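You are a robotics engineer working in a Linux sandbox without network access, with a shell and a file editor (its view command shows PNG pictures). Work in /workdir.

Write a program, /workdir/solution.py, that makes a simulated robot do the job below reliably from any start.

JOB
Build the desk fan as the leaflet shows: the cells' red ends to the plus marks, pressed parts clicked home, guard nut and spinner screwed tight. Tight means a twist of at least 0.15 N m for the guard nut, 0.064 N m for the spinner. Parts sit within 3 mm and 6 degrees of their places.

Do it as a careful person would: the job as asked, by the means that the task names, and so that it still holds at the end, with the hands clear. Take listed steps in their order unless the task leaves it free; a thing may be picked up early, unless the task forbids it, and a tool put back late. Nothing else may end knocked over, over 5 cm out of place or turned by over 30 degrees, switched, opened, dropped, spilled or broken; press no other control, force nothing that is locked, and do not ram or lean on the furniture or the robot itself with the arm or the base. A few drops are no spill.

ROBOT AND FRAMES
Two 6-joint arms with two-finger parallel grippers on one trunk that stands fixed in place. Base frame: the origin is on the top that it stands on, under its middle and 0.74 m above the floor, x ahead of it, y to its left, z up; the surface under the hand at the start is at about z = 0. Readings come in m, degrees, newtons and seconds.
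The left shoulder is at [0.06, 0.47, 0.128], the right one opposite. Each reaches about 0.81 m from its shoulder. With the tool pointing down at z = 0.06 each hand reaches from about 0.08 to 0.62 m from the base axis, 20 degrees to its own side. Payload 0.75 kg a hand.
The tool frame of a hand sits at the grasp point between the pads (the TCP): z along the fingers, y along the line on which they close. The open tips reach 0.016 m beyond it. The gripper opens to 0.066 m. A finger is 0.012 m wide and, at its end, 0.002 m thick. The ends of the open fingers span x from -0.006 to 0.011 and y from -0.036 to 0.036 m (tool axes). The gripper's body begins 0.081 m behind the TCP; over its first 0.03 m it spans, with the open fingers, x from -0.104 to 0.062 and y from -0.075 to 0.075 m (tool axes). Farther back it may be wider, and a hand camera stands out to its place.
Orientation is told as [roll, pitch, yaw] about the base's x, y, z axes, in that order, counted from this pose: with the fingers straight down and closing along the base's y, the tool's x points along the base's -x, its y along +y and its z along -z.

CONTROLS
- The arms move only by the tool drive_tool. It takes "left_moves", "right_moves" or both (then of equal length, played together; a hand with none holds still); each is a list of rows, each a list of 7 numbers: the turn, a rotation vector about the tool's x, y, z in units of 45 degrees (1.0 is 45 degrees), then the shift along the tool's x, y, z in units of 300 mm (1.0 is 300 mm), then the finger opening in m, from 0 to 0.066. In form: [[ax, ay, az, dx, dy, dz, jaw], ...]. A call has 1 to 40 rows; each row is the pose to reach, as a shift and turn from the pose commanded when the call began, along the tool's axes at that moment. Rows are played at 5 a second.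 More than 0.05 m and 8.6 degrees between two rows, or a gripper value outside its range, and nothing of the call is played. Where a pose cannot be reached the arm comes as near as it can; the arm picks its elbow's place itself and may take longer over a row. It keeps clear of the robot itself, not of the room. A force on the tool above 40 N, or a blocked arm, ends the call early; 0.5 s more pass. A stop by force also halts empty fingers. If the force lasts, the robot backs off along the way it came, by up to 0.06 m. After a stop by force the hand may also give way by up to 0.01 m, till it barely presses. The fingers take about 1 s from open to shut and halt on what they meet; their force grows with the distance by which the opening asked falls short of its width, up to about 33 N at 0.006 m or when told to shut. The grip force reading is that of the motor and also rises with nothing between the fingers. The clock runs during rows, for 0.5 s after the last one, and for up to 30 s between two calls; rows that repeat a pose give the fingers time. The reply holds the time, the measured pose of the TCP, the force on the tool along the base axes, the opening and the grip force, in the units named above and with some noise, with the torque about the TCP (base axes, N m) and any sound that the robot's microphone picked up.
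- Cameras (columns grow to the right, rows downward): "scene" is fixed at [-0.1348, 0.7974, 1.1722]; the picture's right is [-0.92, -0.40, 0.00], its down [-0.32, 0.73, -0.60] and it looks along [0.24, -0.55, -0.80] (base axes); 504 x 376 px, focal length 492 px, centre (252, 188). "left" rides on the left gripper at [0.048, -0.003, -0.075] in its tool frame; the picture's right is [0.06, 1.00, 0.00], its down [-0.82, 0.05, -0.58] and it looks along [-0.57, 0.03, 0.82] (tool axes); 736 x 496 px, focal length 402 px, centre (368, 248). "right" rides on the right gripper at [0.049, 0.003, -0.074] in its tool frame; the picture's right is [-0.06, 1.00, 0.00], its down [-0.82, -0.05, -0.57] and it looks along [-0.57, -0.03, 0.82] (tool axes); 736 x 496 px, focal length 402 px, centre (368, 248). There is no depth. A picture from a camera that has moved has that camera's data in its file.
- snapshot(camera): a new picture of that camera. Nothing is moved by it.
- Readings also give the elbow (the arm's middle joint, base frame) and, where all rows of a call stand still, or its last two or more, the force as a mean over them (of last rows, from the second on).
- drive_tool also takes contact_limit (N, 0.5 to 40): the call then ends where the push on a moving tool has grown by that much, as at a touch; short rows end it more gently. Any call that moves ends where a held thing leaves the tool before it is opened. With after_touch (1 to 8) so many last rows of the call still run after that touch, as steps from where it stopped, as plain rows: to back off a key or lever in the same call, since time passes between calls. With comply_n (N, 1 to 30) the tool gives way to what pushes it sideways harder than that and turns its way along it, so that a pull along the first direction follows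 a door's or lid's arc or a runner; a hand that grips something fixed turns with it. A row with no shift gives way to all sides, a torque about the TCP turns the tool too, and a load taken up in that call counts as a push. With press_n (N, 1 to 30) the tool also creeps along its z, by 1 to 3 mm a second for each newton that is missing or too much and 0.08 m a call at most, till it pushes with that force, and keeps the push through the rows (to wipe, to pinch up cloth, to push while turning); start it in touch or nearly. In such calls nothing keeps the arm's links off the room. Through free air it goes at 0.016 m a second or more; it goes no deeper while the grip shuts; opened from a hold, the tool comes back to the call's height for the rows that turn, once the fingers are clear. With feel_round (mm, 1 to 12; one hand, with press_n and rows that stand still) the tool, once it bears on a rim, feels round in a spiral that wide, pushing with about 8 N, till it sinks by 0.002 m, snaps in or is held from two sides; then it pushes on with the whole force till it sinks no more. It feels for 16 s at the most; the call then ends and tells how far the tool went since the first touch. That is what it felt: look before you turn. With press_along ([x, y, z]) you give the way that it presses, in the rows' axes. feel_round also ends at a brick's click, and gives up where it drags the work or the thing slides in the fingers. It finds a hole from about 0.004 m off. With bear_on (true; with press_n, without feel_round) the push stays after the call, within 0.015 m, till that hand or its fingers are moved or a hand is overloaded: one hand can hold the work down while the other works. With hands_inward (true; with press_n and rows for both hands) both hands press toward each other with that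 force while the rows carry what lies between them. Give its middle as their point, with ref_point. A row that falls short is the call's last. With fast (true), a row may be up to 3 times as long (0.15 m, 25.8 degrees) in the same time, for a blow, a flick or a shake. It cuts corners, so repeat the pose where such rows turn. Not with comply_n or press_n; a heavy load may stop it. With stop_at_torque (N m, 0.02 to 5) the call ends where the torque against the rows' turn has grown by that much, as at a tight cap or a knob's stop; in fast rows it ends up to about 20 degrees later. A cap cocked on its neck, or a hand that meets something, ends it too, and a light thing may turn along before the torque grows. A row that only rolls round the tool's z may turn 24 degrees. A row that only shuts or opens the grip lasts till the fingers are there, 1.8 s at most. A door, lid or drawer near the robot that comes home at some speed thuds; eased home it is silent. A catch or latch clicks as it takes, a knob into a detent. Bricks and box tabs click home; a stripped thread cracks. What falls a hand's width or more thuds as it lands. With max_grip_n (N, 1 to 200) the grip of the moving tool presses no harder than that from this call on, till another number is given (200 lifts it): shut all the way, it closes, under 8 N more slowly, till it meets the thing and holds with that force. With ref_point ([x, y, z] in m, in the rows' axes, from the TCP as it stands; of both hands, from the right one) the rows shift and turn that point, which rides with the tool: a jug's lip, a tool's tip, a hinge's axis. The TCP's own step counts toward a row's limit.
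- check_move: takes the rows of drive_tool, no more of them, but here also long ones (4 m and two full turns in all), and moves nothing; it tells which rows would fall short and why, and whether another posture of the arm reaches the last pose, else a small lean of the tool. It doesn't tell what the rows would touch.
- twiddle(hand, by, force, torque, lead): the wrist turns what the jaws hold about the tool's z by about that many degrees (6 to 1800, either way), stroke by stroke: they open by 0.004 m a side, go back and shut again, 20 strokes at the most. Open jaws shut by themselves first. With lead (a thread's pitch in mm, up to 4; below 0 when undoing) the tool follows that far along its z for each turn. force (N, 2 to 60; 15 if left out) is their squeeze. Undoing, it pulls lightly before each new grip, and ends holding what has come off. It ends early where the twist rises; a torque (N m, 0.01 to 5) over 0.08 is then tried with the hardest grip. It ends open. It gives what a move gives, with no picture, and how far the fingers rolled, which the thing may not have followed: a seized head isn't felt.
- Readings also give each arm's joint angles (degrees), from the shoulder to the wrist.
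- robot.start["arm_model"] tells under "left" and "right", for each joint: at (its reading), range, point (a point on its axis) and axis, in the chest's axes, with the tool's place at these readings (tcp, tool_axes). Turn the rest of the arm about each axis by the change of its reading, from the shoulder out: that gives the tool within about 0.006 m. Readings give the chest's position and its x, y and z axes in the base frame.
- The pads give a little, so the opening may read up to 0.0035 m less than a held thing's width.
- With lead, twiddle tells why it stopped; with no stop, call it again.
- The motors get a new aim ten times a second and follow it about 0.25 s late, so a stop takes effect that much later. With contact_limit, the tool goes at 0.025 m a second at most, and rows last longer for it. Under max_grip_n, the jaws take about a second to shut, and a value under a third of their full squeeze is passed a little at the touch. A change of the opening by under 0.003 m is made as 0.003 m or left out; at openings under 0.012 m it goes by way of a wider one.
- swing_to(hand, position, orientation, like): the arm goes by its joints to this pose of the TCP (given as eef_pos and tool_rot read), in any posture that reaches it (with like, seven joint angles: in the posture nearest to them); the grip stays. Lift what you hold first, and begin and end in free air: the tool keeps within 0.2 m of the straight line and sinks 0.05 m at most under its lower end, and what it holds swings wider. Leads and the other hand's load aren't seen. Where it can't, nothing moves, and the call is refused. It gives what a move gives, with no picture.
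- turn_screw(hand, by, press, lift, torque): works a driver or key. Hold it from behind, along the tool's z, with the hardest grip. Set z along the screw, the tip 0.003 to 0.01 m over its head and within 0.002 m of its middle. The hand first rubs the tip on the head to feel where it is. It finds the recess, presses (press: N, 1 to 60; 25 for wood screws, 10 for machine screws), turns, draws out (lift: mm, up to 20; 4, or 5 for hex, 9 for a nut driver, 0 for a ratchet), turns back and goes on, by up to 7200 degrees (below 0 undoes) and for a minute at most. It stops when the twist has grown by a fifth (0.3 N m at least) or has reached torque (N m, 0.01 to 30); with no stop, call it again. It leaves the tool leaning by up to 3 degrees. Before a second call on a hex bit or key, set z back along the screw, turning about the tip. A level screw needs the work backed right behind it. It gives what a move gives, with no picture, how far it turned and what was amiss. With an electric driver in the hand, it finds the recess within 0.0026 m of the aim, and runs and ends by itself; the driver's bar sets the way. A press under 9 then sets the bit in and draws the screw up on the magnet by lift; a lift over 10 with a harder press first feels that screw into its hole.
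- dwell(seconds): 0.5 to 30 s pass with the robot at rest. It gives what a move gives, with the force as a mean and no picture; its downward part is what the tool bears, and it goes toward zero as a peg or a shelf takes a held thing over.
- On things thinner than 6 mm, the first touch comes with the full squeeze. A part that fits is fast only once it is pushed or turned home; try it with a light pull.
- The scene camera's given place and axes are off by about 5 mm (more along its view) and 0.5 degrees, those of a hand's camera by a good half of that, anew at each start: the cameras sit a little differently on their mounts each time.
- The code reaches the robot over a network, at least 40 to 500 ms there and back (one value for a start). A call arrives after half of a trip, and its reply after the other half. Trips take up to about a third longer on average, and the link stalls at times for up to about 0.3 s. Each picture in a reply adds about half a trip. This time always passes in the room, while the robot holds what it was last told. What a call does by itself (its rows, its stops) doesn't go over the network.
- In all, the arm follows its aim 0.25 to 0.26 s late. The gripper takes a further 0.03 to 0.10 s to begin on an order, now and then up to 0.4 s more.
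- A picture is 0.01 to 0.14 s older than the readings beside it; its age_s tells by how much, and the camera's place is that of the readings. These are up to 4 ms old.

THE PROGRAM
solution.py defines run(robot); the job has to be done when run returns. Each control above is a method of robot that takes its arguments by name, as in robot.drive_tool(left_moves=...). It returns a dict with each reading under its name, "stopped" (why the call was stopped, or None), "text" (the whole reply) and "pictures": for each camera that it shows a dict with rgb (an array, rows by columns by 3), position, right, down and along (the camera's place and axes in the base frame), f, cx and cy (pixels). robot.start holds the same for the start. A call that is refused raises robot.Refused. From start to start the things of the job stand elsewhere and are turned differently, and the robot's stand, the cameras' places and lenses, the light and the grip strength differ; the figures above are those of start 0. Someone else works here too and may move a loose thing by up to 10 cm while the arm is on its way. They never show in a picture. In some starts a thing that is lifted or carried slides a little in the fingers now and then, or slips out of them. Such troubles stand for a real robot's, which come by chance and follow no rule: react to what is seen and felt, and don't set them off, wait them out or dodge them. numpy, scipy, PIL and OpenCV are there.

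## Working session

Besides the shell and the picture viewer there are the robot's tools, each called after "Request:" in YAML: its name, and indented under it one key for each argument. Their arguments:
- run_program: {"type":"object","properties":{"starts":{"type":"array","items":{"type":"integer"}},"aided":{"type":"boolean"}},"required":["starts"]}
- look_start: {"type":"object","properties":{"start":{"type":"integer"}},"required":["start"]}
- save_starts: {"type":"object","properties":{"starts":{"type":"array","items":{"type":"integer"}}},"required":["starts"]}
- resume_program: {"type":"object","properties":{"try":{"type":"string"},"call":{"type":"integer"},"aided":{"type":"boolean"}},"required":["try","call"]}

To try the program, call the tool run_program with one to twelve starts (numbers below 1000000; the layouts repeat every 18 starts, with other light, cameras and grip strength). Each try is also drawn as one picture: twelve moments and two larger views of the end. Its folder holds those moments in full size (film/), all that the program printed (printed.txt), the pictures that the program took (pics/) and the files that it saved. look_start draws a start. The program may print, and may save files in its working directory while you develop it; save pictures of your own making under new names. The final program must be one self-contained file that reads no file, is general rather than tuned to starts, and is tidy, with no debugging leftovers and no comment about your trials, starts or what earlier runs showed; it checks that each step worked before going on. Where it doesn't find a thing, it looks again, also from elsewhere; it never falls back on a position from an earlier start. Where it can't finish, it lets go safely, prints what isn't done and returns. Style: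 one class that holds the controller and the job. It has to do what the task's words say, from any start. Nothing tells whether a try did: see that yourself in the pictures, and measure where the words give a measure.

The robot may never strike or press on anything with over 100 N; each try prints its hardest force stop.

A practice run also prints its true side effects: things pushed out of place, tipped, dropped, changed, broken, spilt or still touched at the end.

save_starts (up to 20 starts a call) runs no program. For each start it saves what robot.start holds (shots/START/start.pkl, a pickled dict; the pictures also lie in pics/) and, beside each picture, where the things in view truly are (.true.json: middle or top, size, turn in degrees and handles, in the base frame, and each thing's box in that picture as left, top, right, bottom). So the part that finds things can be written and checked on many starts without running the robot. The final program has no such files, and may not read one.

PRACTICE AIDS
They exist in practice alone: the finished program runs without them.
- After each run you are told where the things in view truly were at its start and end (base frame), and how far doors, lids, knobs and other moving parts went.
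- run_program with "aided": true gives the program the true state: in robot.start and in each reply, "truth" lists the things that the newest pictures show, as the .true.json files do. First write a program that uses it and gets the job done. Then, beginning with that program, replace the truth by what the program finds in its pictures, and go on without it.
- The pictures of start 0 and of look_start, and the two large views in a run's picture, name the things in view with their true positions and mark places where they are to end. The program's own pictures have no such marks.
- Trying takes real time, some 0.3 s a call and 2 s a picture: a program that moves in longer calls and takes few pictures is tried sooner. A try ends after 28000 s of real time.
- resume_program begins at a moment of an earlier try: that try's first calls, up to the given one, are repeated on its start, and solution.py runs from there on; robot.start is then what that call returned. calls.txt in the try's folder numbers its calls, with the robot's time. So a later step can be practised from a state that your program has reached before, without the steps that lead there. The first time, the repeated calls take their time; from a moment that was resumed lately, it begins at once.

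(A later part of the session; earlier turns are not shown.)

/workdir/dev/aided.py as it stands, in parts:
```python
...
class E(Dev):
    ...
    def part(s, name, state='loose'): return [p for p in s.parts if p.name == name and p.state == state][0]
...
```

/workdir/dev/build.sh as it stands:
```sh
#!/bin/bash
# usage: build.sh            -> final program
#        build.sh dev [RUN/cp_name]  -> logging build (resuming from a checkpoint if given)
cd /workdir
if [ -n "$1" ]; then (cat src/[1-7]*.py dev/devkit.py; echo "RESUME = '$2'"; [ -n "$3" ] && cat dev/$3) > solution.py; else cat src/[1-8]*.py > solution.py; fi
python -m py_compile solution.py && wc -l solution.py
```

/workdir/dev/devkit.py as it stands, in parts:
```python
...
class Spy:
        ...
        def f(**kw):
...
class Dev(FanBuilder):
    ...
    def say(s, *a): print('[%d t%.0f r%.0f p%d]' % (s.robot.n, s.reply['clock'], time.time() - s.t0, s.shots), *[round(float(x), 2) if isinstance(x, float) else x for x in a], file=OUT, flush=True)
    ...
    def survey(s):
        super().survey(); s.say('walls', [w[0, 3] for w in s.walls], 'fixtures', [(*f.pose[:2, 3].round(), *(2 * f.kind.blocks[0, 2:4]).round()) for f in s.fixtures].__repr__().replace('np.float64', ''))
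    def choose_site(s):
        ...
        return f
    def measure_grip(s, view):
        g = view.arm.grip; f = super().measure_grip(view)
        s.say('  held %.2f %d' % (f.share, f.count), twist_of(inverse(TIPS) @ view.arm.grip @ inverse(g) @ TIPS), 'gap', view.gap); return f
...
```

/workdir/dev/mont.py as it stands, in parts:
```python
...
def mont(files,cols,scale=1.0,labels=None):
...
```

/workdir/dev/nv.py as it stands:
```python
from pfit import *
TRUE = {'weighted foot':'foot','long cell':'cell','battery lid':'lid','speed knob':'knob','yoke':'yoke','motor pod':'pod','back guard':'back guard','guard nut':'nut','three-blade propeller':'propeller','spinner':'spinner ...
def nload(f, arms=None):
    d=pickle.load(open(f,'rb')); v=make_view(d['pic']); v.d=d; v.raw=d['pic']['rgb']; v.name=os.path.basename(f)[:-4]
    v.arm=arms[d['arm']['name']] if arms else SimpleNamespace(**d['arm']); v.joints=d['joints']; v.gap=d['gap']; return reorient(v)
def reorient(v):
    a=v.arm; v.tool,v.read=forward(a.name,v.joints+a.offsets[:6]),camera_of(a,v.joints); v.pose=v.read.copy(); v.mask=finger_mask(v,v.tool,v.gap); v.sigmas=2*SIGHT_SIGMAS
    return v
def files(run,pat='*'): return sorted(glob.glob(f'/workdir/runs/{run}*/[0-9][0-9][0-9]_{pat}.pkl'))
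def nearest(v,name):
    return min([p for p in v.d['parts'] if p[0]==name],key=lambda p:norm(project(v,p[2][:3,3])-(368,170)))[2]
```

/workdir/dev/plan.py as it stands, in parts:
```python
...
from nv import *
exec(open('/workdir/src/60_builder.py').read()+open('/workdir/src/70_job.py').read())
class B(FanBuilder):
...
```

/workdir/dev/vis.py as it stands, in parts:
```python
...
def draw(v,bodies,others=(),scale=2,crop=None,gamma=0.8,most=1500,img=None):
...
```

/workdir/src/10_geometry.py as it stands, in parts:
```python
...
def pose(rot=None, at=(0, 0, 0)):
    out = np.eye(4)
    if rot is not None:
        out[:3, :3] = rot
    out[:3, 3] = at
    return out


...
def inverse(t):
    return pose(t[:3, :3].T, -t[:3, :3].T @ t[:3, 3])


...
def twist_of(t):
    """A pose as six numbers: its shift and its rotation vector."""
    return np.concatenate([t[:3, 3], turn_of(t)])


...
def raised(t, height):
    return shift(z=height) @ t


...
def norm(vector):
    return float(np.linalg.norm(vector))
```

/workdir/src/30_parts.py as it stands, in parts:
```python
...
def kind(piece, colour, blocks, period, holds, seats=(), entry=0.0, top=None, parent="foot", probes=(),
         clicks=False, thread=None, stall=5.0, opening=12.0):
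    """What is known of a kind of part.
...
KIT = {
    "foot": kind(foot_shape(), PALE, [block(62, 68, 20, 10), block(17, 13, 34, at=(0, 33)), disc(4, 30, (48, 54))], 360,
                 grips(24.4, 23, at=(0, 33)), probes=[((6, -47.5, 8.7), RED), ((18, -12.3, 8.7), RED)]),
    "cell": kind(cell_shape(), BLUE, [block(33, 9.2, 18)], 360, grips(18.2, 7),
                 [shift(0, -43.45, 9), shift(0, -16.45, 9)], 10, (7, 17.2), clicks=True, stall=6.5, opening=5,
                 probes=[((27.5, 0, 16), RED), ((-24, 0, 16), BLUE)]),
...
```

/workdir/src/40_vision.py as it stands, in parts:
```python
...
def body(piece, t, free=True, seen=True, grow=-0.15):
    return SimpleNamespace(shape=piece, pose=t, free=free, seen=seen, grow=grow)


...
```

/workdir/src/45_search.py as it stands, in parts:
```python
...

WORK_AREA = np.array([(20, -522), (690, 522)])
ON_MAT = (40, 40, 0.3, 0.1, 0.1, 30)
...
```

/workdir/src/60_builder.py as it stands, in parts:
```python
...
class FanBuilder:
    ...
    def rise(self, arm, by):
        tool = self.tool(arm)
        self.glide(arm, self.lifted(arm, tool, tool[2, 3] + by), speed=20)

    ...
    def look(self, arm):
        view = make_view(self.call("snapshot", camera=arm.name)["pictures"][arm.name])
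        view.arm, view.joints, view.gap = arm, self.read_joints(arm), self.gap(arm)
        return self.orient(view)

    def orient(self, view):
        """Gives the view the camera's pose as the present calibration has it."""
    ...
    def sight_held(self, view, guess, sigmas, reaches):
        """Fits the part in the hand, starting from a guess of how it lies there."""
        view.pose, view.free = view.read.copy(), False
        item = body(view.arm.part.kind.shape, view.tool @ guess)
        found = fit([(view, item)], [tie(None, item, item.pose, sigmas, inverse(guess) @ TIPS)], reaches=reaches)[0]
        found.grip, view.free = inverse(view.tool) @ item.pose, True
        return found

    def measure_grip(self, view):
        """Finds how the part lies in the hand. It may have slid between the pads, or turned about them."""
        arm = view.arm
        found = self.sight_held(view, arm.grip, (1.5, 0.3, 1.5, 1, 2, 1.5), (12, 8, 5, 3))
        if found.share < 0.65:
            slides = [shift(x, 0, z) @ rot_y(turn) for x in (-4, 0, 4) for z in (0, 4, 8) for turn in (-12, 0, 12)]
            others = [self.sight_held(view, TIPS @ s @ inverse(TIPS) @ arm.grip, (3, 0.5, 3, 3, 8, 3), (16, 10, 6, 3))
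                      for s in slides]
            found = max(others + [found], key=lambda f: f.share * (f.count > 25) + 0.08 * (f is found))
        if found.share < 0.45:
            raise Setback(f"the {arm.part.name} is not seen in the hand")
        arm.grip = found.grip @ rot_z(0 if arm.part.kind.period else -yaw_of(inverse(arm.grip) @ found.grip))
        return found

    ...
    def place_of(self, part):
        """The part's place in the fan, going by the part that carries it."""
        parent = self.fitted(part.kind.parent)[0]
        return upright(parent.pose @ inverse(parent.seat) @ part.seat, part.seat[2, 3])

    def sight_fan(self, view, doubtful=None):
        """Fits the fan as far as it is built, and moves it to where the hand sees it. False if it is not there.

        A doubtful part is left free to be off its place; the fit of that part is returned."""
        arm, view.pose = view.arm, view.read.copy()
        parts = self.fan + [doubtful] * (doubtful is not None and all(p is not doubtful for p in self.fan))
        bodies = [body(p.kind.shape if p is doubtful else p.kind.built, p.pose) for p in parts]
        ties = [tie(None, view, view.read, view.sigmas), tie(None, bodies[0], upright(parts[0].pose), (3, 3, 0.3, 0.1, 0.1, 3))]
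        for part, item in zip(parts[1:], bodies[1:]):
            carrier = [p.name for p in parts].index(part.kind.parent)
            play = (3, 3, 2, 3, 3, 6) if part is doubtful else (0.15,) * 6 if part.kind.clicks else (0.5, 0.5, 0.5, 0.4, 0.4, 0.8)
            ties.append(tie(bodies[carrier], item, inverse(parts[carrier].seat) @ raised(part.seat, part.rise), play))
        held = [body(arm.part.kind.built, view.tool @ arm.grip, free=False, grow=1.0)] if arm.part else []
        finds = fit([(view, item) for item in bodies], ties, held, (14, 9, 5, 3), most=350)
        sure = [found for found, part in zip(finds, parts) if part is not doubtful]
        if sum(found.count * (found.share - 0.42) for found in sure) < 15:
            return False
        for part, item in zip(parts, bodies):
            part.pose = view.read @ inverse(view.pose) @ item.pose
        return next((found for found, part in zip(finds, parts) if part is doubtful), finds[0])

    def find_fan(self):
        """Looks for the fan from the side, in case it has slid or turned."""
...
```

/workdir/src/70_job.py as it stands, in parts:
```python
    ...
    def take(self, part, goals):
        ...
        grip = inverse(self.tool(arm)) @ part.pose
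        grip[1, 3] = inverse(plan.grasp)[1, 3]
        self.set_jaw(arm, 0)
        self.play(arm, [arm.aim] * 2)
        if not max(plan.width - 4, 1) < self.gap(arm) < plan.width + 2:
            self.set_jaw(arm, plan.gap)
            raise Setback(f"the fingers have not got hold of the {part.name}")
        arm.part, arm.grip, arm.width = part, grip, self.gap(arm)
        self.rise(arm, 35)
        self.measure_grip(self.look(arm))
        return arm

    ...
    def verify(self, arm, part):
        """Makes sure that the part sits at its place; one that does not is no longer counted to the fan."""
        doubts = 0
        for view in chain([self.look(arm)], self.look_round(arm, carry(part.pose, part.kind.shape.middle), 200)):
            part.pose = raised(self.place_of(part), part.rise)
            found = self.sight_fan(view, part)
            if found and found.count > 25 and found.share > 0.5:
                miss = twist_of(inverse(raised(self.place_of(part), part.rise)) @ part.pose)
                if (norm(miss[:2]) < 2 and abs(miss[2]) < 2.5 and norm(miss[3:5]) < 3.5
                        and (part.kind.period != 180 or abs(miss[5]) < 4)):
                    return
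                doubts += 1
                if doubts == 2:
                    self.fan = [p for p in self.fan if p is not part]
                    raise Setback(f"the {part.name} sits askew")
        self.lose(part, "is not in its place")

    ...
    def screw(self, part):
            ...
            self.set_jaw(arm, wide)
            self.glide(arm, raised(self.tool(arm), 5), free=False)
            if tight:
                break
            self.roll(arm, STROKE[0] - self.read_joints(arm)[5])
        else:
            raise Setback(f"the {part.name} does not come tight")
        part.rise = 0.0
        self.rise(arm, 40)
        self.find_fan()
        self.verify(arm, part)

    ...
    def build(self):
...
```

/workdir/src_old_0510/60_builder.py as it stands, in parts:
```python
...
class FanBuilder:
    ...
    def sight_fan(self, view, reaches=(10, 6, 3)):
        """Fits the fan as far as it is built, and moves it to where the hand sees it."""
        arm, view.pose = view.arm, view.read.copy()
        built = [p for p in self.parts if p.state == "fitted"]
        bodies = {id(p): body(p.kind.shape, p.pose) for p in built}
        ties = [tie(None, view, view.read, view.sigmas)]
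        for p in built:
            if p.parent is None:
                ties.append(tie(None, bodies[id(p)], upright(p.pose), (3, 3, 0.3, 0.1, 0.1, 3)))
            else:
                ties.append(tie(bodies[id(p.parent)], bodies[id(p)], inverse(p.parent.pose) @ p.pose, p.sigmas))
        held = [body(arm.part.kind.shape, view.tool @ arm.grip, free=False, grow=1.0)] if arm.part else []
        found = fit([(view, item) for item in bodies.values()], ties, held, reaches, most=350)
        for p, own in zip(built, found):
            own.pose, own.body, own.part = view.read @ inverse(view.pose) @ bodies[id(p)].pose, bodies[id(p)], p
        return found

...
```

```bash
cd /workdir; python - <<'E'
p='src/60_builder.py'; s=open(p).read()
s=s.replace('''    def measure_grip(self, view):
        """Finds how the part lies in the hand. It may have slid between the pads, or turned about them."""
        arm = view.arm
        found = self.sight_held(view, arm.grip, (1.5, 0.3, 1.5, 1, 2, 1.5), (12, 8, 5, 3))
        if found.share < 0.65:
''','''    def measure_grip(self, view, again=True):
        """Finds how the part lies in the hand. It may have slid between the pads, or turned about them."""
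        arm = view.arm
        found = self.sight_held(view, arm.grip, (1.5, 0.3, 1.5, 1, 2, 1.5), (12, 8, 5, 3))
        if again:
            unmoved = self.sight_held(view, arm.grip, (0.25, 0.25, 0.12, 0.5, 0.3, 0.5), (6, 3))
            found = unmoved if unmoved.share > found.share - 0.08 else found
        if found.share < 0.65:
''')
s=s.replace("bodies = [body(p.kind.shape if p is doubtful else p.kind.built, p.pose) for p in parts]","bodies = [body(p.kind.built, p.pose) for p in parts]")
s=s.replace("held = [body(arm.part.kind.built, view.tool","held = [body(arm.part.kind.shape, view.tool")
open(p,'w').write(s)
p='src/70_job.py'; s=open(p).read()
s=s.replace('''        self.rise(arm, 35)
        self.measure_grip(self.look(arm))''','''        self.rise(arm, 35)
        self.measure_grip(self.look(arm), again=False)''')
s=s.replace('''            found = self.sight_fan(view, part)
            if found and found.count > 25 and found.share > 0.5:
                miss = twist_of(inverse(raised(self.place_of(part), part.rise)) @ part.pose)
                if (norm(miss[:2]) < 2 and abs(miss[2]) < 2.5 and norm(miss[3:5]) < 3.5
''','''            found = self.sight_fan(view, part)
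            if not found:
                self.find_fan()
            elif found.count > 25 and found.share > 0.5:
                miss = twist_of(inverse(raised(self.place_of(part), part.rise)) @ part.pose)
                if (norm(miss[:2]) < 2 and -4 < miss[2] < 2.2 and norm(miss[3:5]) < 3.5
''')
s=s.replace('''        self.rise(arm, 40)
        self.find_fan()
        self.verify(arm, part)''','''        self.rise(arm, 40)
        self.verify(arm, part)''')
open(p,'w').write(s)
p='src/45_search.py'; s=open(p).read()
s=s.replace("WORK_AREA = np.array([(20, -522)","WORK_AREA = np.array([(-50, -522)")
open(p,'w').write(s)
p='dev/devkit.py'; s=open(p).read()
s=s.replace("def measure_grip(s, view):\n        g = view.arm.grip; f = super().measure_grip(view)","def measure_grip(s, view, again=True):\n        g = view.arm.grip; f = super().measure_grip(view, again)")
s=s.replace("s.say('walls', [w[0, 3] for w in s.walls], 'fixtures', [(*f.pose[:2, 3].round(), *(2 * f.kind.blocks[0, 2:4]).round()) for f in s.fixtures].__repr__().replace('np.float64', ''))","s.say('walls', [int(w[0, 3]) for w in s.walls], 'fixtures', [np.r_[f.pose[:2, 3], 2 * f.kind.blocks[0, 2:4]].astype(int).tolist() for f in s.fixtures])")
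open(p,'w').write(s)
E
cat > dev/fanfit.py <<'E'
"""replays sight_fan on logged looks: fanfit.py run n... ; draws m1.png"""
from nv import *
for _f in sorted(glob.glob('/workdir/src/[67]*.py')): exec(compile(open(_f).read(),_f,'exec'))
def state(v):
    s=FanBuilder.__new__(FanBuilder); s.parts=[SimpleNamespace(name=n,kind=KIT[n],pose=p,seat=seat,rise=r,st=st) for n,st,p,seat,r in v.d['parts']]
    s.fan=[]
    for n in v.d['fan']: s.fan.append(next(p for p in s.parts if p.name==n and p.st=='fitted' and all(p is not q for q in s.fan)))
    v.arm.part=v.d['held'] and next(p for p in s.parts if p.name==v.d['held'] and p.st=='loose'); s.arms=[v.arm]; s.orient(v); return s
if __name__=='__main__':
  ims=[]
  for n in sys.argv[2:]:
    v=nload(glob.glob(f'/workdir/runs/{sys.argv[1]}/{int(n.rstrip("d")):03d}_*.pkl')[0]); s=state(v); got=[]; keep=fit
    def fit(*a,**k): got.append((a,keep(*a,**k))); return got[-1][1]
    old=s.fan[0].pose; d=s.fan[-1] if n.endswith('d') else None
    r=s.sight_fan(v,d); fit=keep
    print(v.name,bool(r),' '.join('%s %.2f/%d'%(p.name[:5],f.share,f.count) for p,f in zip(s.fan,got[0][1]) if f.count>10),twist_of(inverse(old)@s.fan[0].pose)[[0,1,2,5]], d and twist_of(inverse(raised(s.place_of(d), d.rise)) @ d.pose))
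    ims.append(draw(v,[b for _,b in got[0][0][0]],got[0][0][2],scale=1.0 if len(sys.argv)>3 else 2))
  cv2.imwrite('/workdir/dev/m1.png',mont(ims,min(2,len(ims)),1,None))
E
cat dev/mont.py; cd dev; OMP_NUM_THREADS=1 python fanfit.py 022_start2 85 87; OMP_NUM_THREADS=1 python fanfit.py 022_start4 105 107 114 116
```

```text
import sys,cv2,numpy as np
def mont(files,cols,scale=1.0,labels=None):
    ims=[cv2.imread(f) if isinstance(f,str) else f for f in files]
    ims=[cv2.resize(i,None,fx=scale,fy=scale,interpolation=cv2.INTER_AREA if scale<1 else cv2.INTER_CUBIC) for i in ims]
    h=max(i.shape[0] for i in ims); w=max(i.shape[1] for i in ims)
    rows=(len(ims)+cols-1)//cols
    M=np.zeros((rows*h,cols*w,3),np.uint8)
    for k,i in enumerate(ims):
        r,c=divmod(k,cols); M[r*h:r*h+i.shape[0],c*w:c*w+i.shape[1]]=i
        if labels: cv2.putText(M,str(labels[k]),(c*w+4,r*h+16),cv2.FONT_HERSHEY_SIMPLEX,0.5,(0,255,255),1)
    return M
if __name__=='__main__':
    out,cols,scale=sys.argv[1],int(sys.argv[2]),float(sys.argv[3])
    fs=sys.argv[4:]
    cv2.imwrite(out,mont(fs,cols,scale,['/'.join(f.split('/')[-3:]) for f in fs]))Traceback (most recent call last):
  File "/workdir/dev/fanfit.py", line 3, in <module>
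    for _f in sorted(glob.glob('/workdir/src/[67]*.py')): exec(compile(open(_f).read(),_f,'exec'))
                                                               ~~~~~~~^^^^^^^^^^^^^^^^^^^^^^^^^^^
  File "/workdir/src/70_job.py", line 3
    def round_about(self, part):
IndentationError: unexpected indent
Traceback (most recent call last):
  File "/workdir/dev/fanfit.py", line 3, in <module>
    for _f in sorted(glob.glob('/workdir/src/[67]*.py')): exec(compile(open(_f).read(),_f,'exec'))
                                                               ~~~~~~~^^^^^^^^^^^^^^^^^^^^^^^^^^^
  File "/workdir/src/70_job.py", line 3
    def round_about(self, part):
IndentationError: unexpected indent
```

```bash
cd /workdir/dev; sed -i "s#^for _f in sorted(glob.glob('/workdir/src/\[67\]\*.py')): exec.*#exec(compile(''.join(open(_f).read() for _f in sorted(glob.glob('/workdir/src/[67]*.py'))),'builder','exec'))#" fanfit.py;  OMP_NUM_THREADS=1 python fanfit.py 022_start2 85 87; OMP_NUM_THREADS=1 python fanfit.py 022_start4 105 107 114 116
```

```text
085_l_propeller0 True foot 0.94/47 back  0.82/74 nut 1.00/21 [0.76 0.85 0.47 0.09] None
087_l_propeller0 True foot 0.91/32 pod 0.73/26 back  0.89/70 nut 0.91/76 [0.38 1.18 0.19 0.14] None
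105_l_propeller0 True foot 0.88/49 pod 0.92/26 back  0.79/76 nut 0.87/55 [ 0.92 -0.47 -1.51  0.18] None
107_l_propeller0 True foot 0.92/60 pod 0.96/24 back  0.89/73 nut 0.84/68 [ 0.53  0.04 -1.66  0.04] None
114_l_propeller0 True foot 0.89/73 lid 0.56/41 back  0.99/179 nut 0.86/14 [ 0.08 -0.01 -1.92 -0.47] None
116_l_propeller0 True foot 0.96/70 lid 0.72/32 back  0.96/164 nut 1.00/20 [ 0.23  0.04 -2.01 -0.37] None
```

View /workdir/dev/m1.png

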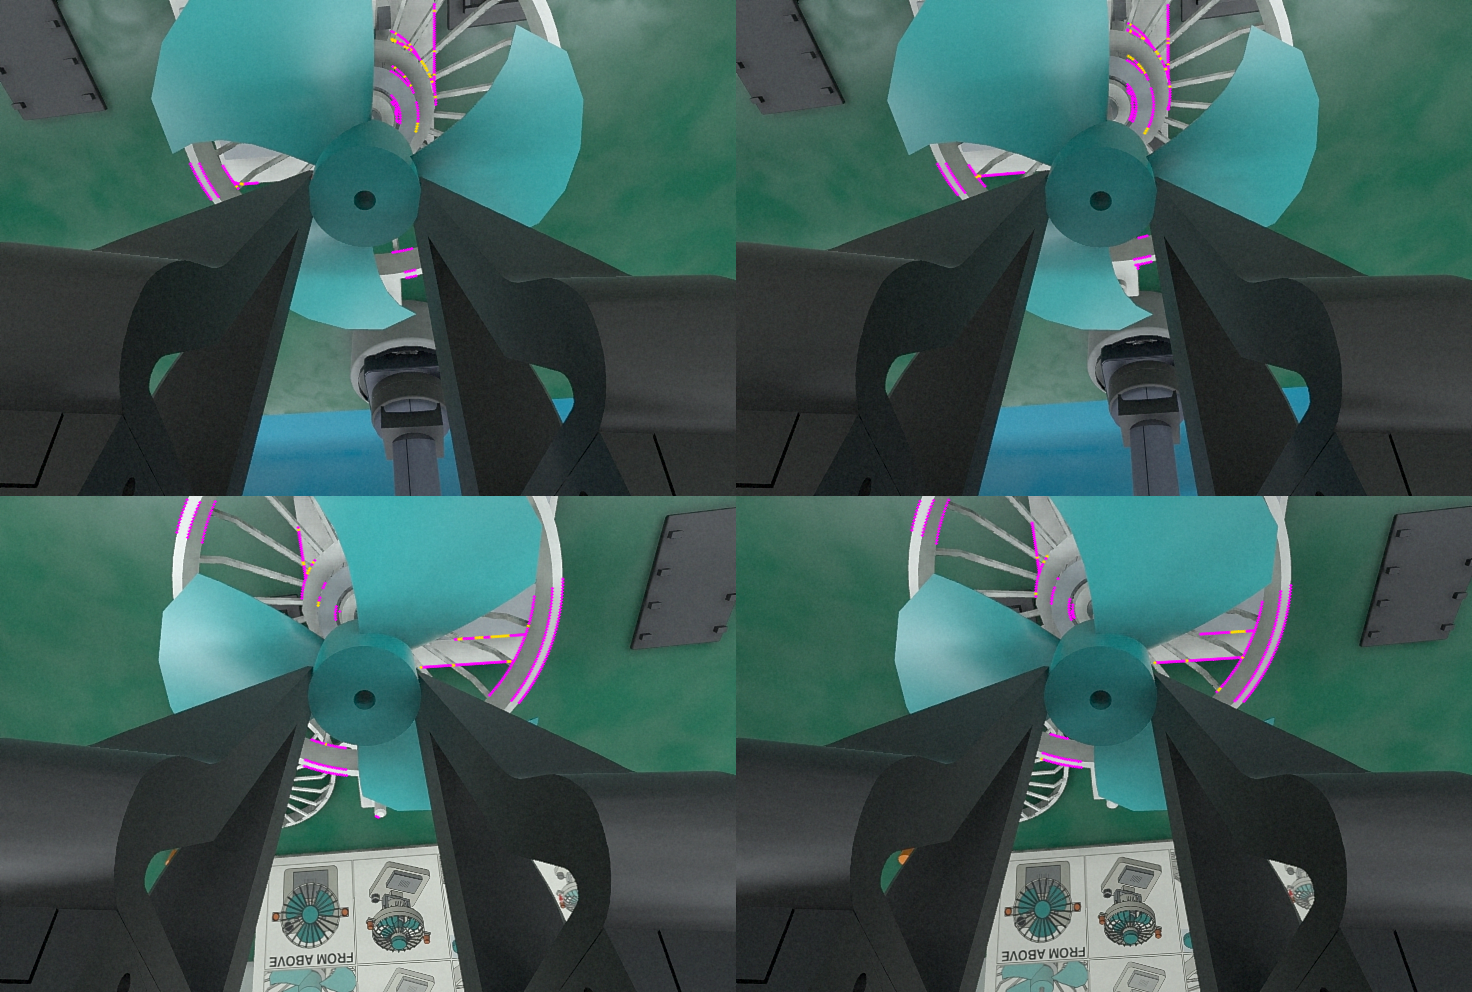

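```bash
cd /workdir; dev/build.sh dev 022_start2/cp_propeller0
```

```text
2088 solution.py
```

Request:
resume_program:
  try: "022_start2"
  call: 506
  aided: true

```text
start 2: the program ran to its end; ended at 1576 s after 390 calls; force stops 0; side effects: none; picture: runs/023_start2/film.png
truly, at the start (base frame, m): weighted foot middle [0.243, 0.025, 0.017], turned 66.0 degrees; back guard middle [0.415, 0.205, 0.022], turned -90.0 degrees; three-blade propeller middle [0.542, 0.433, 0.01], turned 103.0 degrees; front guard middle [0.398, -0.169, 0.021], turned -87.0 degrees; long cell middle [0.21, 0.385, 0.009], turned 10.0 degrees; long cell middle [0.341, 0.364, 0.009], turned 178.0 degrees; battery lid middle [0.125, 0.17, 0.009], turned 4.0 degrees; speed knob middle [0.445, 0.352, 0.007], turned -139.0 degrees; yoke middle [0.426, 0.071, 0.029], turned 157.0 degrees; motor pod middle [0.338, -0.326, 0.044], turned 0.0 degrees; guard nut middle [0.392, -0.402, 0.006], turned 171.0 degrees; spinner middle [0.529, -0.3, 0.008], turned 127.0 degrees; centre cap middle [0.523, -0.403, 0.005], turned 89.0 degrees; long cell rest middle [0.275, 0.155, 0.004], turned -90.0 degrees; desk fan leaflet middle [0.589, 0.02, 0.133], turned -90.0 degrees; yoke rest middle [0.275, -0.115, 0.006], turned -90.0 degrees
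truly, at the end (base frame, m): weighted foot middle [0.24, 0.033, 0.017], turned 179.0 degrees; back guard middle [0.239, 0.0, 0.114], turned 179.0 degrees; three-blade propeller middle [0.243, 0.002, 0.119], turned -61.0 degrees; front guard middle [0.239, 0.0, 0.145], turned 179.0 degrees; battery lid middle [0.241, 0.063, 0.024], turned 179.0 degrees; speed knob middle [0.191, -0.02, 0.029], turned 155.0 degrees; motor pod middle [0.24, 0.0, 0.092], turned -1.0 degrees; guard nut middle [0.24, 0.0, 0.101], turned -129.0 degrees; spinner middle [0.24, 0.0, 0.137], turned 135.0 degrees; rim clip middle [0.316, -0.001, 0.135], turned 134.0 degrees; rim clip middle [0.162, 0.002, 0.135], turned -170.0 degrees; centre cap middle [0.239, 0.0, 0.165], turned 166.0 degrees; scent pad middle [0.31, 0.53, 0.005], turned -90.0 degrees; scent cap middle [0.365, 0.565, 0.007], turned -90.0 degrees; speed wheel middle [0.31, 0.6, 0.006], turned -90.0 degrees; back grille middle [0.445, 0.58, 0.015], turned -90.0 degrees
Trouble with fitting the clip: the clip does not go in.
The fan is built.
```

```bash
cd /workdir; cat runs/023_start2/dev.txt | cut -c1-240
```

```text
[507 t904 r0 p81] ===== propeller0
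[507 t904 r1 p81] choose propeller [545.9 431.5   0. ] left lean 0 gap 48 score 13.8 q [-5. 33. 80.  0. 67. 20.]
[510 t910 r5 p82]   sight propeller 0.99 0.99 486  [ 0.1 -1.  -0.2]
[512 t913 r7 p83]   sight propeller 0.98 0.98 428  [ 0.  -0.3 -0. ]
[520 t921 r12 p84]   held 0.93 348 [0.  0.1 1.  0.2 0.1 0.2] gap 26.9
[522 t929 r18 p85]   held 0.91 348 [-0.  -0.   0.  -0.1 -0.   0. ] gap 26.9
[522 t929 r18 p85]   fan  foot 0.89/44 pod 0.90/20 back  0.86/73 nut 0.95/59 [0.7 0.4 0.2 0.3]
[525 t932 r21 p86]   held 0.89 348 [-0.  0.  0. -0. -0. -0.] gap 26.9
[525 t932 r22 p86]   fan  foot 0.87/45 pod 0.75/20 back  0.95/75 nut 0.77/44 [ 0.3  0.3 -0.1 -0.4]
[537 t947 r35 p86]   push l 3 [0.2 0.4 4.2] F [ 1. -3.  4.] 25.6 22.5 20.0 18.9 15.6 12.0 9.5 7.7 5.3
[538 t948 r37 p86]   push l 3 [-0.   0.4  3.7] F [ 1. -3.  5.] 
[539 t950 r39 p86]   push l 4 [0.3 0.4 0.8] F [-4.  9. -2.] 
[543 t955 r43 p87]   fan  lid 0.78/23 pod 0.90/31 back  0.95/350 prope 0.99/101 [-0.3 -0.4 -0.2  0.2] miss propeller [-0.4 -0.  -0.8  0.1  0.1  0. ] rise 0.0
[543 t955 r43 p87]   truth foot [0.241, 0.036] 179.0 [('propeller', -4, 31, 119, 121), ('nut', -1, 33, 101, 53)]
[543 t955 r43 p87] ===== spinner0
[543 t955 r43 p87] choose spinner [ 526.9 -300.1    0. ] right lean 0 gap 42 score 13.9 q [20. 36. 77.  0. 67.  8.]
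[546 t965 r48 p88]   sight spinner 0.81 1.00 151  [ 0.7 -0.6  1.3]
[548 t967 r50 p89]   sight spinner 0.87 1.00 184  [-0.   0.1 -6. ]
[555 t975 r55 p90]   held 0.84 108 [-0.  -0.   0.  -0.  -0.1  0. ] gap 20.6
[557 t981 r60 p91]   held 0.84 112 [ 0.2 -0.   1.9  0.1 -1.1  0. ] gap 20.6
[557 t981 r60 p91]   fan  foot 1.00/21 lid 0.75/16 back  0.97/350 prope 1.00/50 [-0.  -0.7 -0.1  0. ]
[563 t987 r65 p92]   held 0.78 112 [-0. -0.  0.  0. -0.  0.] gap 20.6
[563 t987 r66 p92]   fan  foot 1.00/18 back  0.96/350 prope 1.00/48 [-0.2  0.2 -0.1 -0.1]
[572 t999 r77 p92]   push r 3 [ 0.3 -0.2  3.2] F [-0. -2.  7.] 3.3 3.3 3.3
[573 t1001 r80 p92]   push r 3 [ 0.2 -0.2  3.1] F [ 6. 17. 18.] 
[574 t1002 r82 p92]   push r 4 [ 0.2 -0.7  3.2] F [-3. -9.  2.] 
[578 t1007 r86 p93]   fan  foot 0.97/31 lid 0.76/17 back  0.97/350 prope 0.69/48 spinn 0.81/160 [0.3 0.3 0.1 0. ] miss spinner [ 0.4  0.1  0.  -0.1 -0.1 -0. ] rise 3.2
[580 t1014 r90 p94]   fan  foot 1.00/33 lid 0.65/113 back  0.96/350 prope 0.82/76 spinn 0.90/184 [ 0.2  0.1  0.1 -0. ] miss spinner [-0.1  0.   0.3 -0.   0.   0. ] rise 3.2
[590 t1027 r96 p94]   sink 10 [ 0.5  0.8 -1.8]
[594 t1046 r121 p94]   stroke False 120:0.04 [-0.2  0.  -0.8]
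[599 t1053 r127 p95]   fan  lid 0.68/111 back  0.98/350 prope 0.74/74 spinn 0.94/185 [-0.   0.3 -0.   0. ] miss spinner [-0.1  0.1 -0.   0.2  0.2  0. ] rise 3.03
[610 t1082 r155 p95]   stroke False 120:0.04 [ 0.2 -0.3 -0.7]
[615 t1089 r160 p96]   fan  lid 0.70/114 back  0.99/350 prope 0.83/75 spinn 0.97/185 [-0.6  0.   0.   0. ] miss spinner [-0.2 -0.1 -0.4  0.1  0.2 -0. ] rise 2.69
[621 t1111 r183 p96]   stroke False 120:0.04 [ 0.2 -0.4 -0.9]
[626 t1119 r190 p97]   fan  lid 0.70/108 back  0.99/350 prope 0.73/74 spinn 0.96/185 [ 0.7  1.3  0.1 -0.2] miss spinner [ 0.  -0.  -0.1 -0.2 -0.1 -0. ] rise 2.14
[636 t1131 r195 p97]   sink 10 [ 0.2 -0.  -1.2]
[640 t1144 r211 p97]   stroke False 120:0.01 [-0.1 -0.3 -0.9]
[645 t1152 r216 p98]   fan  lid 0.68/112 back  0.98/350 prope 0.76/76 spinn 0.92/185 [ 0.2  0.2 -0.2 -0. ] miss spinner [-0.  -0.2 -0.7 -0.4 -0.3 -0. ] rise 1.7
[652 t1175 r239 p98]   stroke False 120:0.07 [ 1.1 -0.2 -0.9]
[657 t1182 r244 p99]   fan  lid 0.65/110 back  0.99/350 prope 0.79/76 spinn 0.95/185 [-0.2 -0.1  0.  -0. ] miss spinner [-0.  -0.1 -0.6 -0.5 -0.3 -0. ] rise 1.1
[665 t1207 r268 p99]   stroke False 120:0.07 [ 0.5 -0.  -0.7]
[670 t1215 r273 p100]   fan  lid 0.73/111 back  0.99/350 prope 0.83/75 spinn 0.94/185 [-0.1  0.   0.   0. ] miss spinner [ 0.  -0.2 -0.6 -0.4 -0.4 -0. ] rise 0.54
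[679 t1240 r300 p100]   stroke False 120:0.06 [-0.1 -0.2 -0.4]
[684 t1248 r306 p101]   fan  lid 0.69/114 back  0.98/350 prope 0.80/76 spinn 0.94/184 [-0.   0.2 -0.1  0. ] miss spinner [-0.2 -0.1 -0.9 -0.  -0.  -0. ] rise 0.0
[703 t1287 r355 p101]   stroke True 119:0.14 122:0.10 125:0.12 128:0.12 130:0.15 133:0.12 136:0.13 139:0.30 142:0.28 [ 0.1 -0.2 -1.6]
[708 t1293 r362 p102]   fan  knob 0.30/121 back  0.93/350 prope 0.55/49 spinn 0.81/160 [ 0.5  0.1  0.3 -0. ] miss spinner [ 0.2 -0.2 -1.1 -0.1 -0.3  0. ] rise 0.0
[708 t1293 r362 p102]   truth foot [0.24, 0.034] 179.0 [('propeller', -4, 31, 119, 120), ('spinner', -1, 33, 137, -44)]
[708 t1293 r362 p102] ===== frontguard0
[708 t1293 r362 p102] choose front guard [ 396.4 -168.6    0. ] right lean 0 gap 58 score 13.5 q [ 42.  25.  90.   0.  65. -51.]
[710 t1301 r367 p103]   sight front guard 0.95 0.94 500  [-0.1 -0.4 -0.1]
[712 t1302 r368 p104]   sight front guard 0.89 0.88 500  [-0.2 -0.2 -0. ]
[720 t1312 r376 p105]   held 0.90 500 [-0.2  0.1  0.1  0.2  0.1 -0.1] gap 36.4
[722 t1318 r383 p106]   held 0.90 500 [0. 0. 0. 0. 0. 0.] gap 36.4
[722 t1318 r383 p106]   fan  lid 0.41/121 back  0.87/350 prope 0.33/24 [ 0.  -0.3 -0.1  0.1]
[724 t1320 r386 p107]   held 0.90 500 [-0.  0. -0.  0.  0.  0.] gap 36.4
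[724 t1320 r386 p107]   fan  back  0.84/350 prope 0.23/22 [ 0.   0.  -0.  -0.1]
[737 t1337 r406 p107]   push r 3 [ 0.5  0.1 -0.7] F [ -5. -13.  -2.] 13.2 7.9 4.6 2.0 1.9
[738 t1339 r408 p107]   push r 3 [ 0.4  0.2 -0.9] F [0. 3. 9.] 
[739 t1340 r412 p107]   push r 4 [ 0.3 -0.  -1. ] F [ 6. 16. 20.] 
[743 t1345 r420 p108]   fan  back  0.79/309 front 0.89/350 [ 0.1  0.1  0.3 -0.1] miss front guard [ 0.7 -0.3 -1.4 -0.2 -0.2  0. ] rise 0.0
[743 t1345 r420 p108]   truth foot [0.24, 0.034] 179.0 [('front guard', -1, 34, 145, 0), ('spinner', -1, 33, 137, -44)]
[743 t1345 r420 p108] ===== clip0
[743 t1345 r420 p108] choose clip [ 197.4 -214.1    0. ] right lean 0 gap 35 score 14.0 q [ 62.   2. 130.   0.  48.  -1.]
[745 t1350 r423 p109]   sight clip 0.83 0.98 102  [0.8 0.2 4.5]
[747 t1352 r425 p110]   sight clip 0.91 1.00 128  [-0.1  0.  -0. ]
[757 t1364 r431 p111]   held 0.86 65 [ 0.3  0.  -0.2 -0.1  0.3 -0. ] gap 13.6
[759 t1369 r436 p112]   held 0.80 65 [-0.1  0.  -0.  -0.  -0.   0. ] gap 13.6
[759 t1369 r437 p112]   fan  foot 1.00/338 lid 0.99/163 knob 0.89/85 back  0.92/177 prope 0.31/68 spinn 0.79/39 front 0.85/350 [-0.9  0.4 -0.5  0.1]
[761 t1371 r439 p113]   held 0.78 65 [-0.  0.  0. -0. -0.  0.] gap 13.6
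[761 t1371 r439 p113]   fan  foot 1.00/337 lid 0.99/162 knob 0.87/98 back  0.90/143 prope 0.29/69 spinn 0.80/40 front 0.84/350 [ 0.2 -0.1  0.1  0. ]
[766 t1378 r444 p113]   push r 3 [-1.2 -1.3  7.1] F [-1.  0.  3.] 10.0 8.1
[767 t1380 r446 p113]   push r 3 [-1.2 -1.6  5.8] F [1. 6. 9.] 
[768 t1381 r448 p113]   push r 4 [-1.1 -1.5  5.6] F [ 3. 12. 13.] 
   SETBACK the clip does not go in
[770 t1384 r452 p113] RECOVER after the clip does not go in False
[773 t1388 r455 p114]   held 0.78 65 [-0. -0.  0. -0. -0.  0.] gap 13.6
[773 t1388 r456 p114]   fan  foot 1.00/318 lid 0.99/164 knob 0.89/87 back  0.90/201 prope 0.27/66 spinn 0.82/38 front 0.86/350 [ 0.1  0.1 -0.2 -0. ]
[781 t1396 r462 p115]   held 0.78 65 [ 0. -0.  0.  0. -0.  0.] gap 13.6
[781 t1396 r463 p115]   fan  foot 1.00/336 lid 0.99/129 knob 0.84/93 back  0.94/126 prope 0.35/66 spinn 0.82/40 front 0.85/350 [-0.1 -0.1  0.2 -0. ]
[788 t1406 r471 p115]   push r 3 [-0.  -0.4  1. ] F [1. 2. 3.] 8.8 4.4 2.4
[789 t1408 r474 p115]   push r 3 [ 0.1 -0.4 -0. ] F [-1.  4.  6.] 
[790 t1409 r477 p115]   push r 4 [-0.3 -0.3 -1.6] F [ 3. 19. 17.] 
[794 t1414 r484 p116]   fan  foot 0.99/283 lid 0.98/185 knob 0.90/97 yoke 0.36/86 back  0.70/214 prope 0.21/62 spinn 0.81/32 front 0.81/350 clip 0.83/121 [-0.2 -0.  -0.2  0.1] miss clip [ 0.   0.1 -1.5  0.3 -0.3  0. ] rise 0.0
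[794 t1414 r484 p116]   truth foot [0.24, 0.034] 179.0 [('front guard', 0, 34, 145, 0), ('clip', 77, 33, 137, 12)]
[794 t1414 r484 p116] ===== clip1
[794 t1414 r485 p116] choose clip [ 266.3 -209.2    0. ] right lean 0 gap 35 score 13.9 q [ 52.   9. 121.   0.  50.  -8.]
[796 t1420 r488 p117]   sight clip 0.83 1.00 101  [ 1.  -0.2  1.5]
[798 t1422 r489 p118]   sight clip 0.89 1.00 128  [-0.1  0.   1.4]
[808 t1433 r496 p119]   held 0.84 68 [-0.6 -0.  -0.6  0.2  0.   0. ] gap 14.0
[810 t1439 r500 p120]   held 0.79 68 [-0.1 -0.  -0.   0.   0.   0. ] gap 14.0
[810 t1439 r500 p120]   fan  foot 0.64/112 back  0.75/270 front 0.77/350 [-0.2  0.2  0.3 -0. ]
[812 t1440 r502 p121]   held 0.76 68 [-0. -0. -0.  0. -0. -0.] gap 14.0
[812 t1440 r503 p121]   fan  foot 0.60/115 back  0.67/229 front 0.78/350 [ 0.  -0.3  0.1  0. ]
[823 t1454 r515 p121]   push r 3 [-0.5 -0.6  0.2] F [ -8. -13.  -4.] 7.7 5.7 2.2
[824 t1456 r518 p121]   push r 3 [-0.3 -0.5 -1. ] F [ 6. 11. 13.] 
[825 t1458 r520 p121]   push r 4 [-0.2 -0.4 -1.1] F [ 8. 16. 16.] 
[829 t1462 r525 p122]   fan  foot 0.68/117 back  0.86/228 front 0.86/350 clip 0.71/114 [ 0.3  0.4 -0.2  0. ] miss clip [ 0.2 -0.1 -0.2  0.3 -0.2 -0. ] rise 0.0
[829 t1462 r525 p122] press ['clip', 'clip'] 2
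[833 t1473 r531 p123]   fan  foot 0.88/49 knob 0.74/73 yoke 0.10/96 back  0.80/162 prope 0.56/72 spinn 0.83/42 front 0.79/350 clip 0.78/130 [-0.1  0.5  0.2 -0.1]
[837 t1482 r535 p124]   fan  foot 0.76/55 lid 0.19/104 back  0.71/278 front 0.72/350 clip 0.82/130 [-0.4 -1.1 -0.6 -0.4]
[850 t1500 r543 p124]   push l 2.5 [-0.7  2.3 -0.3] F [ 0. -2.  4.] 
[851 t1502 r545 p124]   push r 2.5 [-1.4 -2.3 -0.8] F [1. 5. 9.] 
[852 t1503 r547 p124]   push l 5.0 [-1.   3.1 -1.6] F [ 0. -5. 15.] 
[853 t1505 r551 p124]   push r 5.0 [-1.7 -2.4 -1.4] F [ 4.  7. 14.] 
   #854 drive_tool {'heard': 'snap'}
[854 t1506 r554 p124]   push l 7.5 [-1.1  2.9 -2.6] F [ 1. -7. 17.] 
[855 t1508 r557 p124]   push r 7.5 [-1.9 -2.6 -1.6] F [ 4.  6. 16.] 
   #856 drive_tool {'heard': 'snap, pop'}
[856 t1510 r560 p124]   push l 10.0 [-1.3  3.  -2.7] F [  3. -10.  22.] 
   #857 drive_tool {'heard': 'snap'}
[857 t1511 r563 p124]   push r 10.0 [-1.9 -3.1 -2.3] F [10. 18. 22.] 
[865 t1525 r581 p124] pressed 0
[865 t1525 r581 p124]   truth foot [0.24, 0.034] 179.0 [('clip', -77, 34, 137, -45), ('clip', 76, 33, 137, 12)]
[865 t1525 r581 p124] ===== cap0
[865 t1525 r581 p124] choose cap [ 521.1 -404.     0. ] right lean 0 gap 58 score 13.9 q [ 8. 30. 87.  0. 63.  6.]
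[868 t1533 r585 p125]   sight cap 0.76 0.98 262  [0.3 0.1 0.8]
[870 t1535 r587 p126]   sight cap 0.79 1.00 280  [-0.  -0.1  3. ]
[877 t1543 r591 p127]   held 0.79 225 [ 0.6 -0.1 -0.6  0.   0.  -0. ] gap 36.7
[879 t1549 r597 p128]   held 0.56 182 [-0.5 -0.   1.   0.2 -1.8 -0. ] gap 36.7
[879 t1549 r598 p128]   fan  foot 0.50/124 knob 0.62/24 back  0.67/199 front 0.83/350 clip 0.81/129 clip 0.77/127 [0.3 0.3 0.3 0.5]
[883 t1554 r603 p129]   held 0.49 224 [ 0.  0. -0. -0. -0. -0.] gap 36.7
[883 t1554 r603 p129]   fan  foot 0.45/141 knob 0.49/57 back  0.62/240 front 0.75/350 clip 0.81/130 clip 0.77/118 [ 0.2 -0.  -0.1 -0.1]
   #892 drive_tool {'heard': 'snap'}
[892 t1567 r615 p129]   push r 4 [-0.8  0.1 -3. ] F [ 7. 20. 15.] 4.3 1.1
[895 t1572 r620 p129]   truth foot [0.24, 0.033] 179.0 [('clip', -77, 33, 135, -45), ('clip', 77, 32, 135, 11), ('cap', -1, 33, 182, -13)]
[896 t1576 r621 p129] END [] cpu 19.97
```

View /workdir/runs/023_start2/film.png

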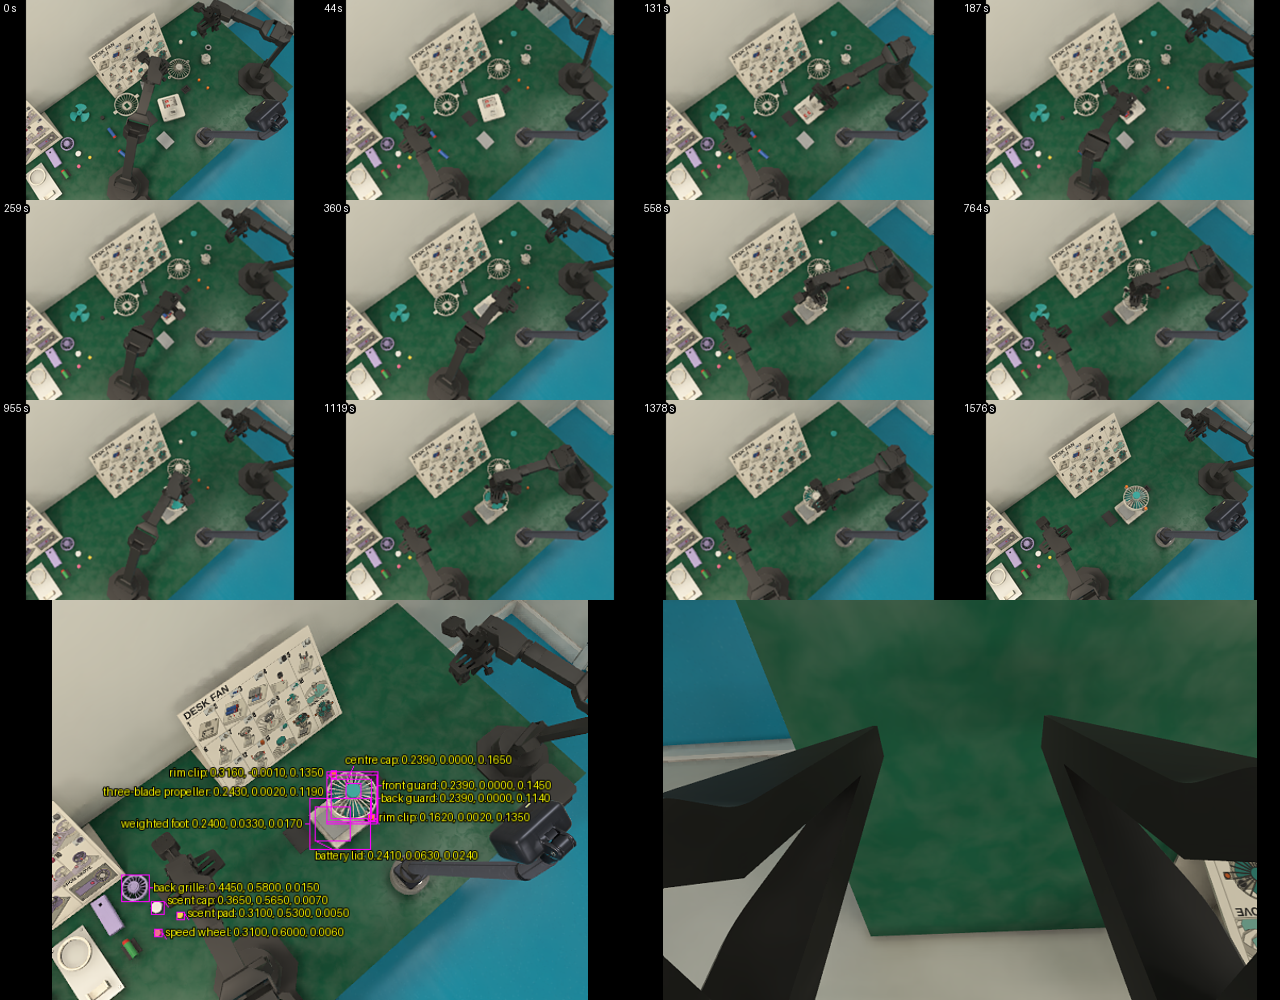

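```bash
cd /workdir
grep -n -i "clip\|pop\|snap" runs/020_start2/dev.txt | cut -c1-220 | head -70; cat dev/e5.py | tail -50
```

```text
15:   #16 drive_tool {'heard': 'pop'}
18:   #19 drive_tool {'heard': 'snap'}
42:[63 t966 r79] --- clip right 35.0
43:[66 t972 r82] pick far clip share 0.86 outline 1.00 n 101 [ 2.35 -0.9  -1.15]
44:[68 t974 r83] pick near clip share 0.88 outline 1.00 n 128 [-0.41 -0.03 -1.14]
56:   #103 drive_tool {'heard': 'snap, pop'}
58:[107 t1025 r127]   after foot 0.44/117 back guard 0.66/216 propeller 0.00/49 front guard 0.72/345 yoke 0.00/0 pod 0.00/0 nut 0.00/0 spinner 0.00/0 clip 0.75/118 rel [-0.78 -0.01  0.48 -0.23  0.02  0.18]
59:[107 t1025 r127]   truth foot [0.236, 0.037, 0.017] 145.0 [('back guard', [-0.7, 32.4, 116.0], 0.0), ('propeller', [-3.4, 29.3, 120.0], 151.0), ('front guard', [-0.7, 32.4, 146.0], -180.0), ('clip', [76.9, 33.1, 137.0
60:[107 t1025 r127] checkpoint clip1
61:[107 t1025 r127] --- clip right 35.0
62:[110 t1032 r131] pick far clip share 0.80 outline 1.00 n 101 [ 0.01 -2.45  2.89]
63:[112 t1035 r133] pick near clip share 0.90 outline 1.00 n 128 [-0.16  0.23  0.18]
67:[126 t1055 r151]   fan foot 0.99/350 back guard 0.85/175 propeller 0.21/149 front guard 0.87/350 yoke 0.00/0 pod 0.00/0 nut 0.36/108 spinner 0.85/41 clip 0.77/93 [-0.34 -0.07  0.    0.    0.   -0.17]
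69:[132 t1062 r157]   fan foot 0.98/350 back guard 0.72/132 propeller 0.25/183 front guard 0.90/350 yoke 0.00/0 pod 0.53/15 nut 0.32/119 spinner 0.77/44 clip 0.77/90 [0.32 0.28 0.   0.   0.   0.02]
78:   #148 drive_tool {'heard': 'snap'}
80:[152 t1088 r184]   after foot 0.80/350 back guard 0.56/264 propeller 0.16/317 front guard 0.83/350 yoke 0.42/12 pod 0.28/83 nut 0.41/174 spinner 0.82/45 clip 0.77/90 clip 0.81/129 rel [-0.54  0.88  0.23 -0.04 -0.11  0
81:[152 t1088 r184]   truth foot [0.236, 0.037, 0.017] 145.0 [('back guard', [-0.7, 32.4, 116.0], 0.0), ('propeller', [-3.4, 29.3, 120.0], 150.0), ('front guard', [-0.7, 32.4, 146.0], -180.0), ('pod', [-0.7, 32.4, 93.0],
82:[152 t1088 r184] checkpoint clip2
89:[172 t1119 r203]   fan foot 0.70/156 back guard 0.63/276 propeller 0.05/197 front guard 0.80/350 yoke 0.45/78 pod 0.39/57 nut 0.34/56 spinner 0.00/0 clip 0.00/0 clip 0.87/39 [-0.58  0.1   0.    0.    0.    0.2 ]
91:[177 t1125 r207]   fan foot 0.78/162 back guard 0.54/328 propeller 0.01/196 front guard 0.77/350 yoke 0.55/104 pod 0.30/86 nut 0.26/39 spinner 0.00/0 clip 0.00/0 clip 0.72/54 [ 0.28 -0.2   0.    0.    0.   -0.04]
97:   #185 drive_tool {'heard': 'snap'}
99:[189 t1141 r228]   after foot 0.59/333 back guard 0.59/350 propeller 0.05/322 front guard 0.79/350 yoke 0.56/94 pod 0.49/88 nut 0.39/41 spinner 0.00/0 cap 0.75/279 clip 0.00/0 clip 0.72/72 rel [ 0.39 -1.07 -0.12  0.14
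100:[189 t1141 r228]   truth foot [0.236, 0.037, 0.017] 145.0 [('back guard', [0.1, 33.0, 116.0], 0.0), ('propeller', [-3.4, 29.3, 120.0], 150.0), ('front guard', [-0.7, 32.4, 146.0], -180.0), ('yoke', [0.1, 33.0, 50.0],
def run(robot):
    s = E(robot, '015_start2/cp_near')
    try:
        arm = s.arms[1]; part = arm.part; goal = upright(part.parent.pose, 95.3)
        s.roll(arm, 110, step=8, stop_at_torque=0.1); s.wrist(arm, goal, 'stop')
        s.take_command(arm); s.wrist(arm, goal, 'taken'); s.look(arm); s.truths()
        s.done(arm, part, goal, 8, False)
        s.press_in('propeller', forces=(3, 8, 14), watch=False)
        arm, part, goal, tool = s.line_up('spinner', 0, False)
        for up in np.arange(part.kind.entry - 1, -1, -2):
            s.glide(arm, tool(up), free=False); s.status(arm, goal, 'in %.0f' % up)
            if s.tool(arm)[2, 3] > tool(up)[2, 3] + 3: break
        s.push(arm, tool(s.tool(arm)[2, 3] - tool(0)[2, 3]), 3, 3); s.status(arm, goal, 'push'); s.look(arm); s.truths()
        s.checkpoint('spinner_on')
    finally: s.finish()
```

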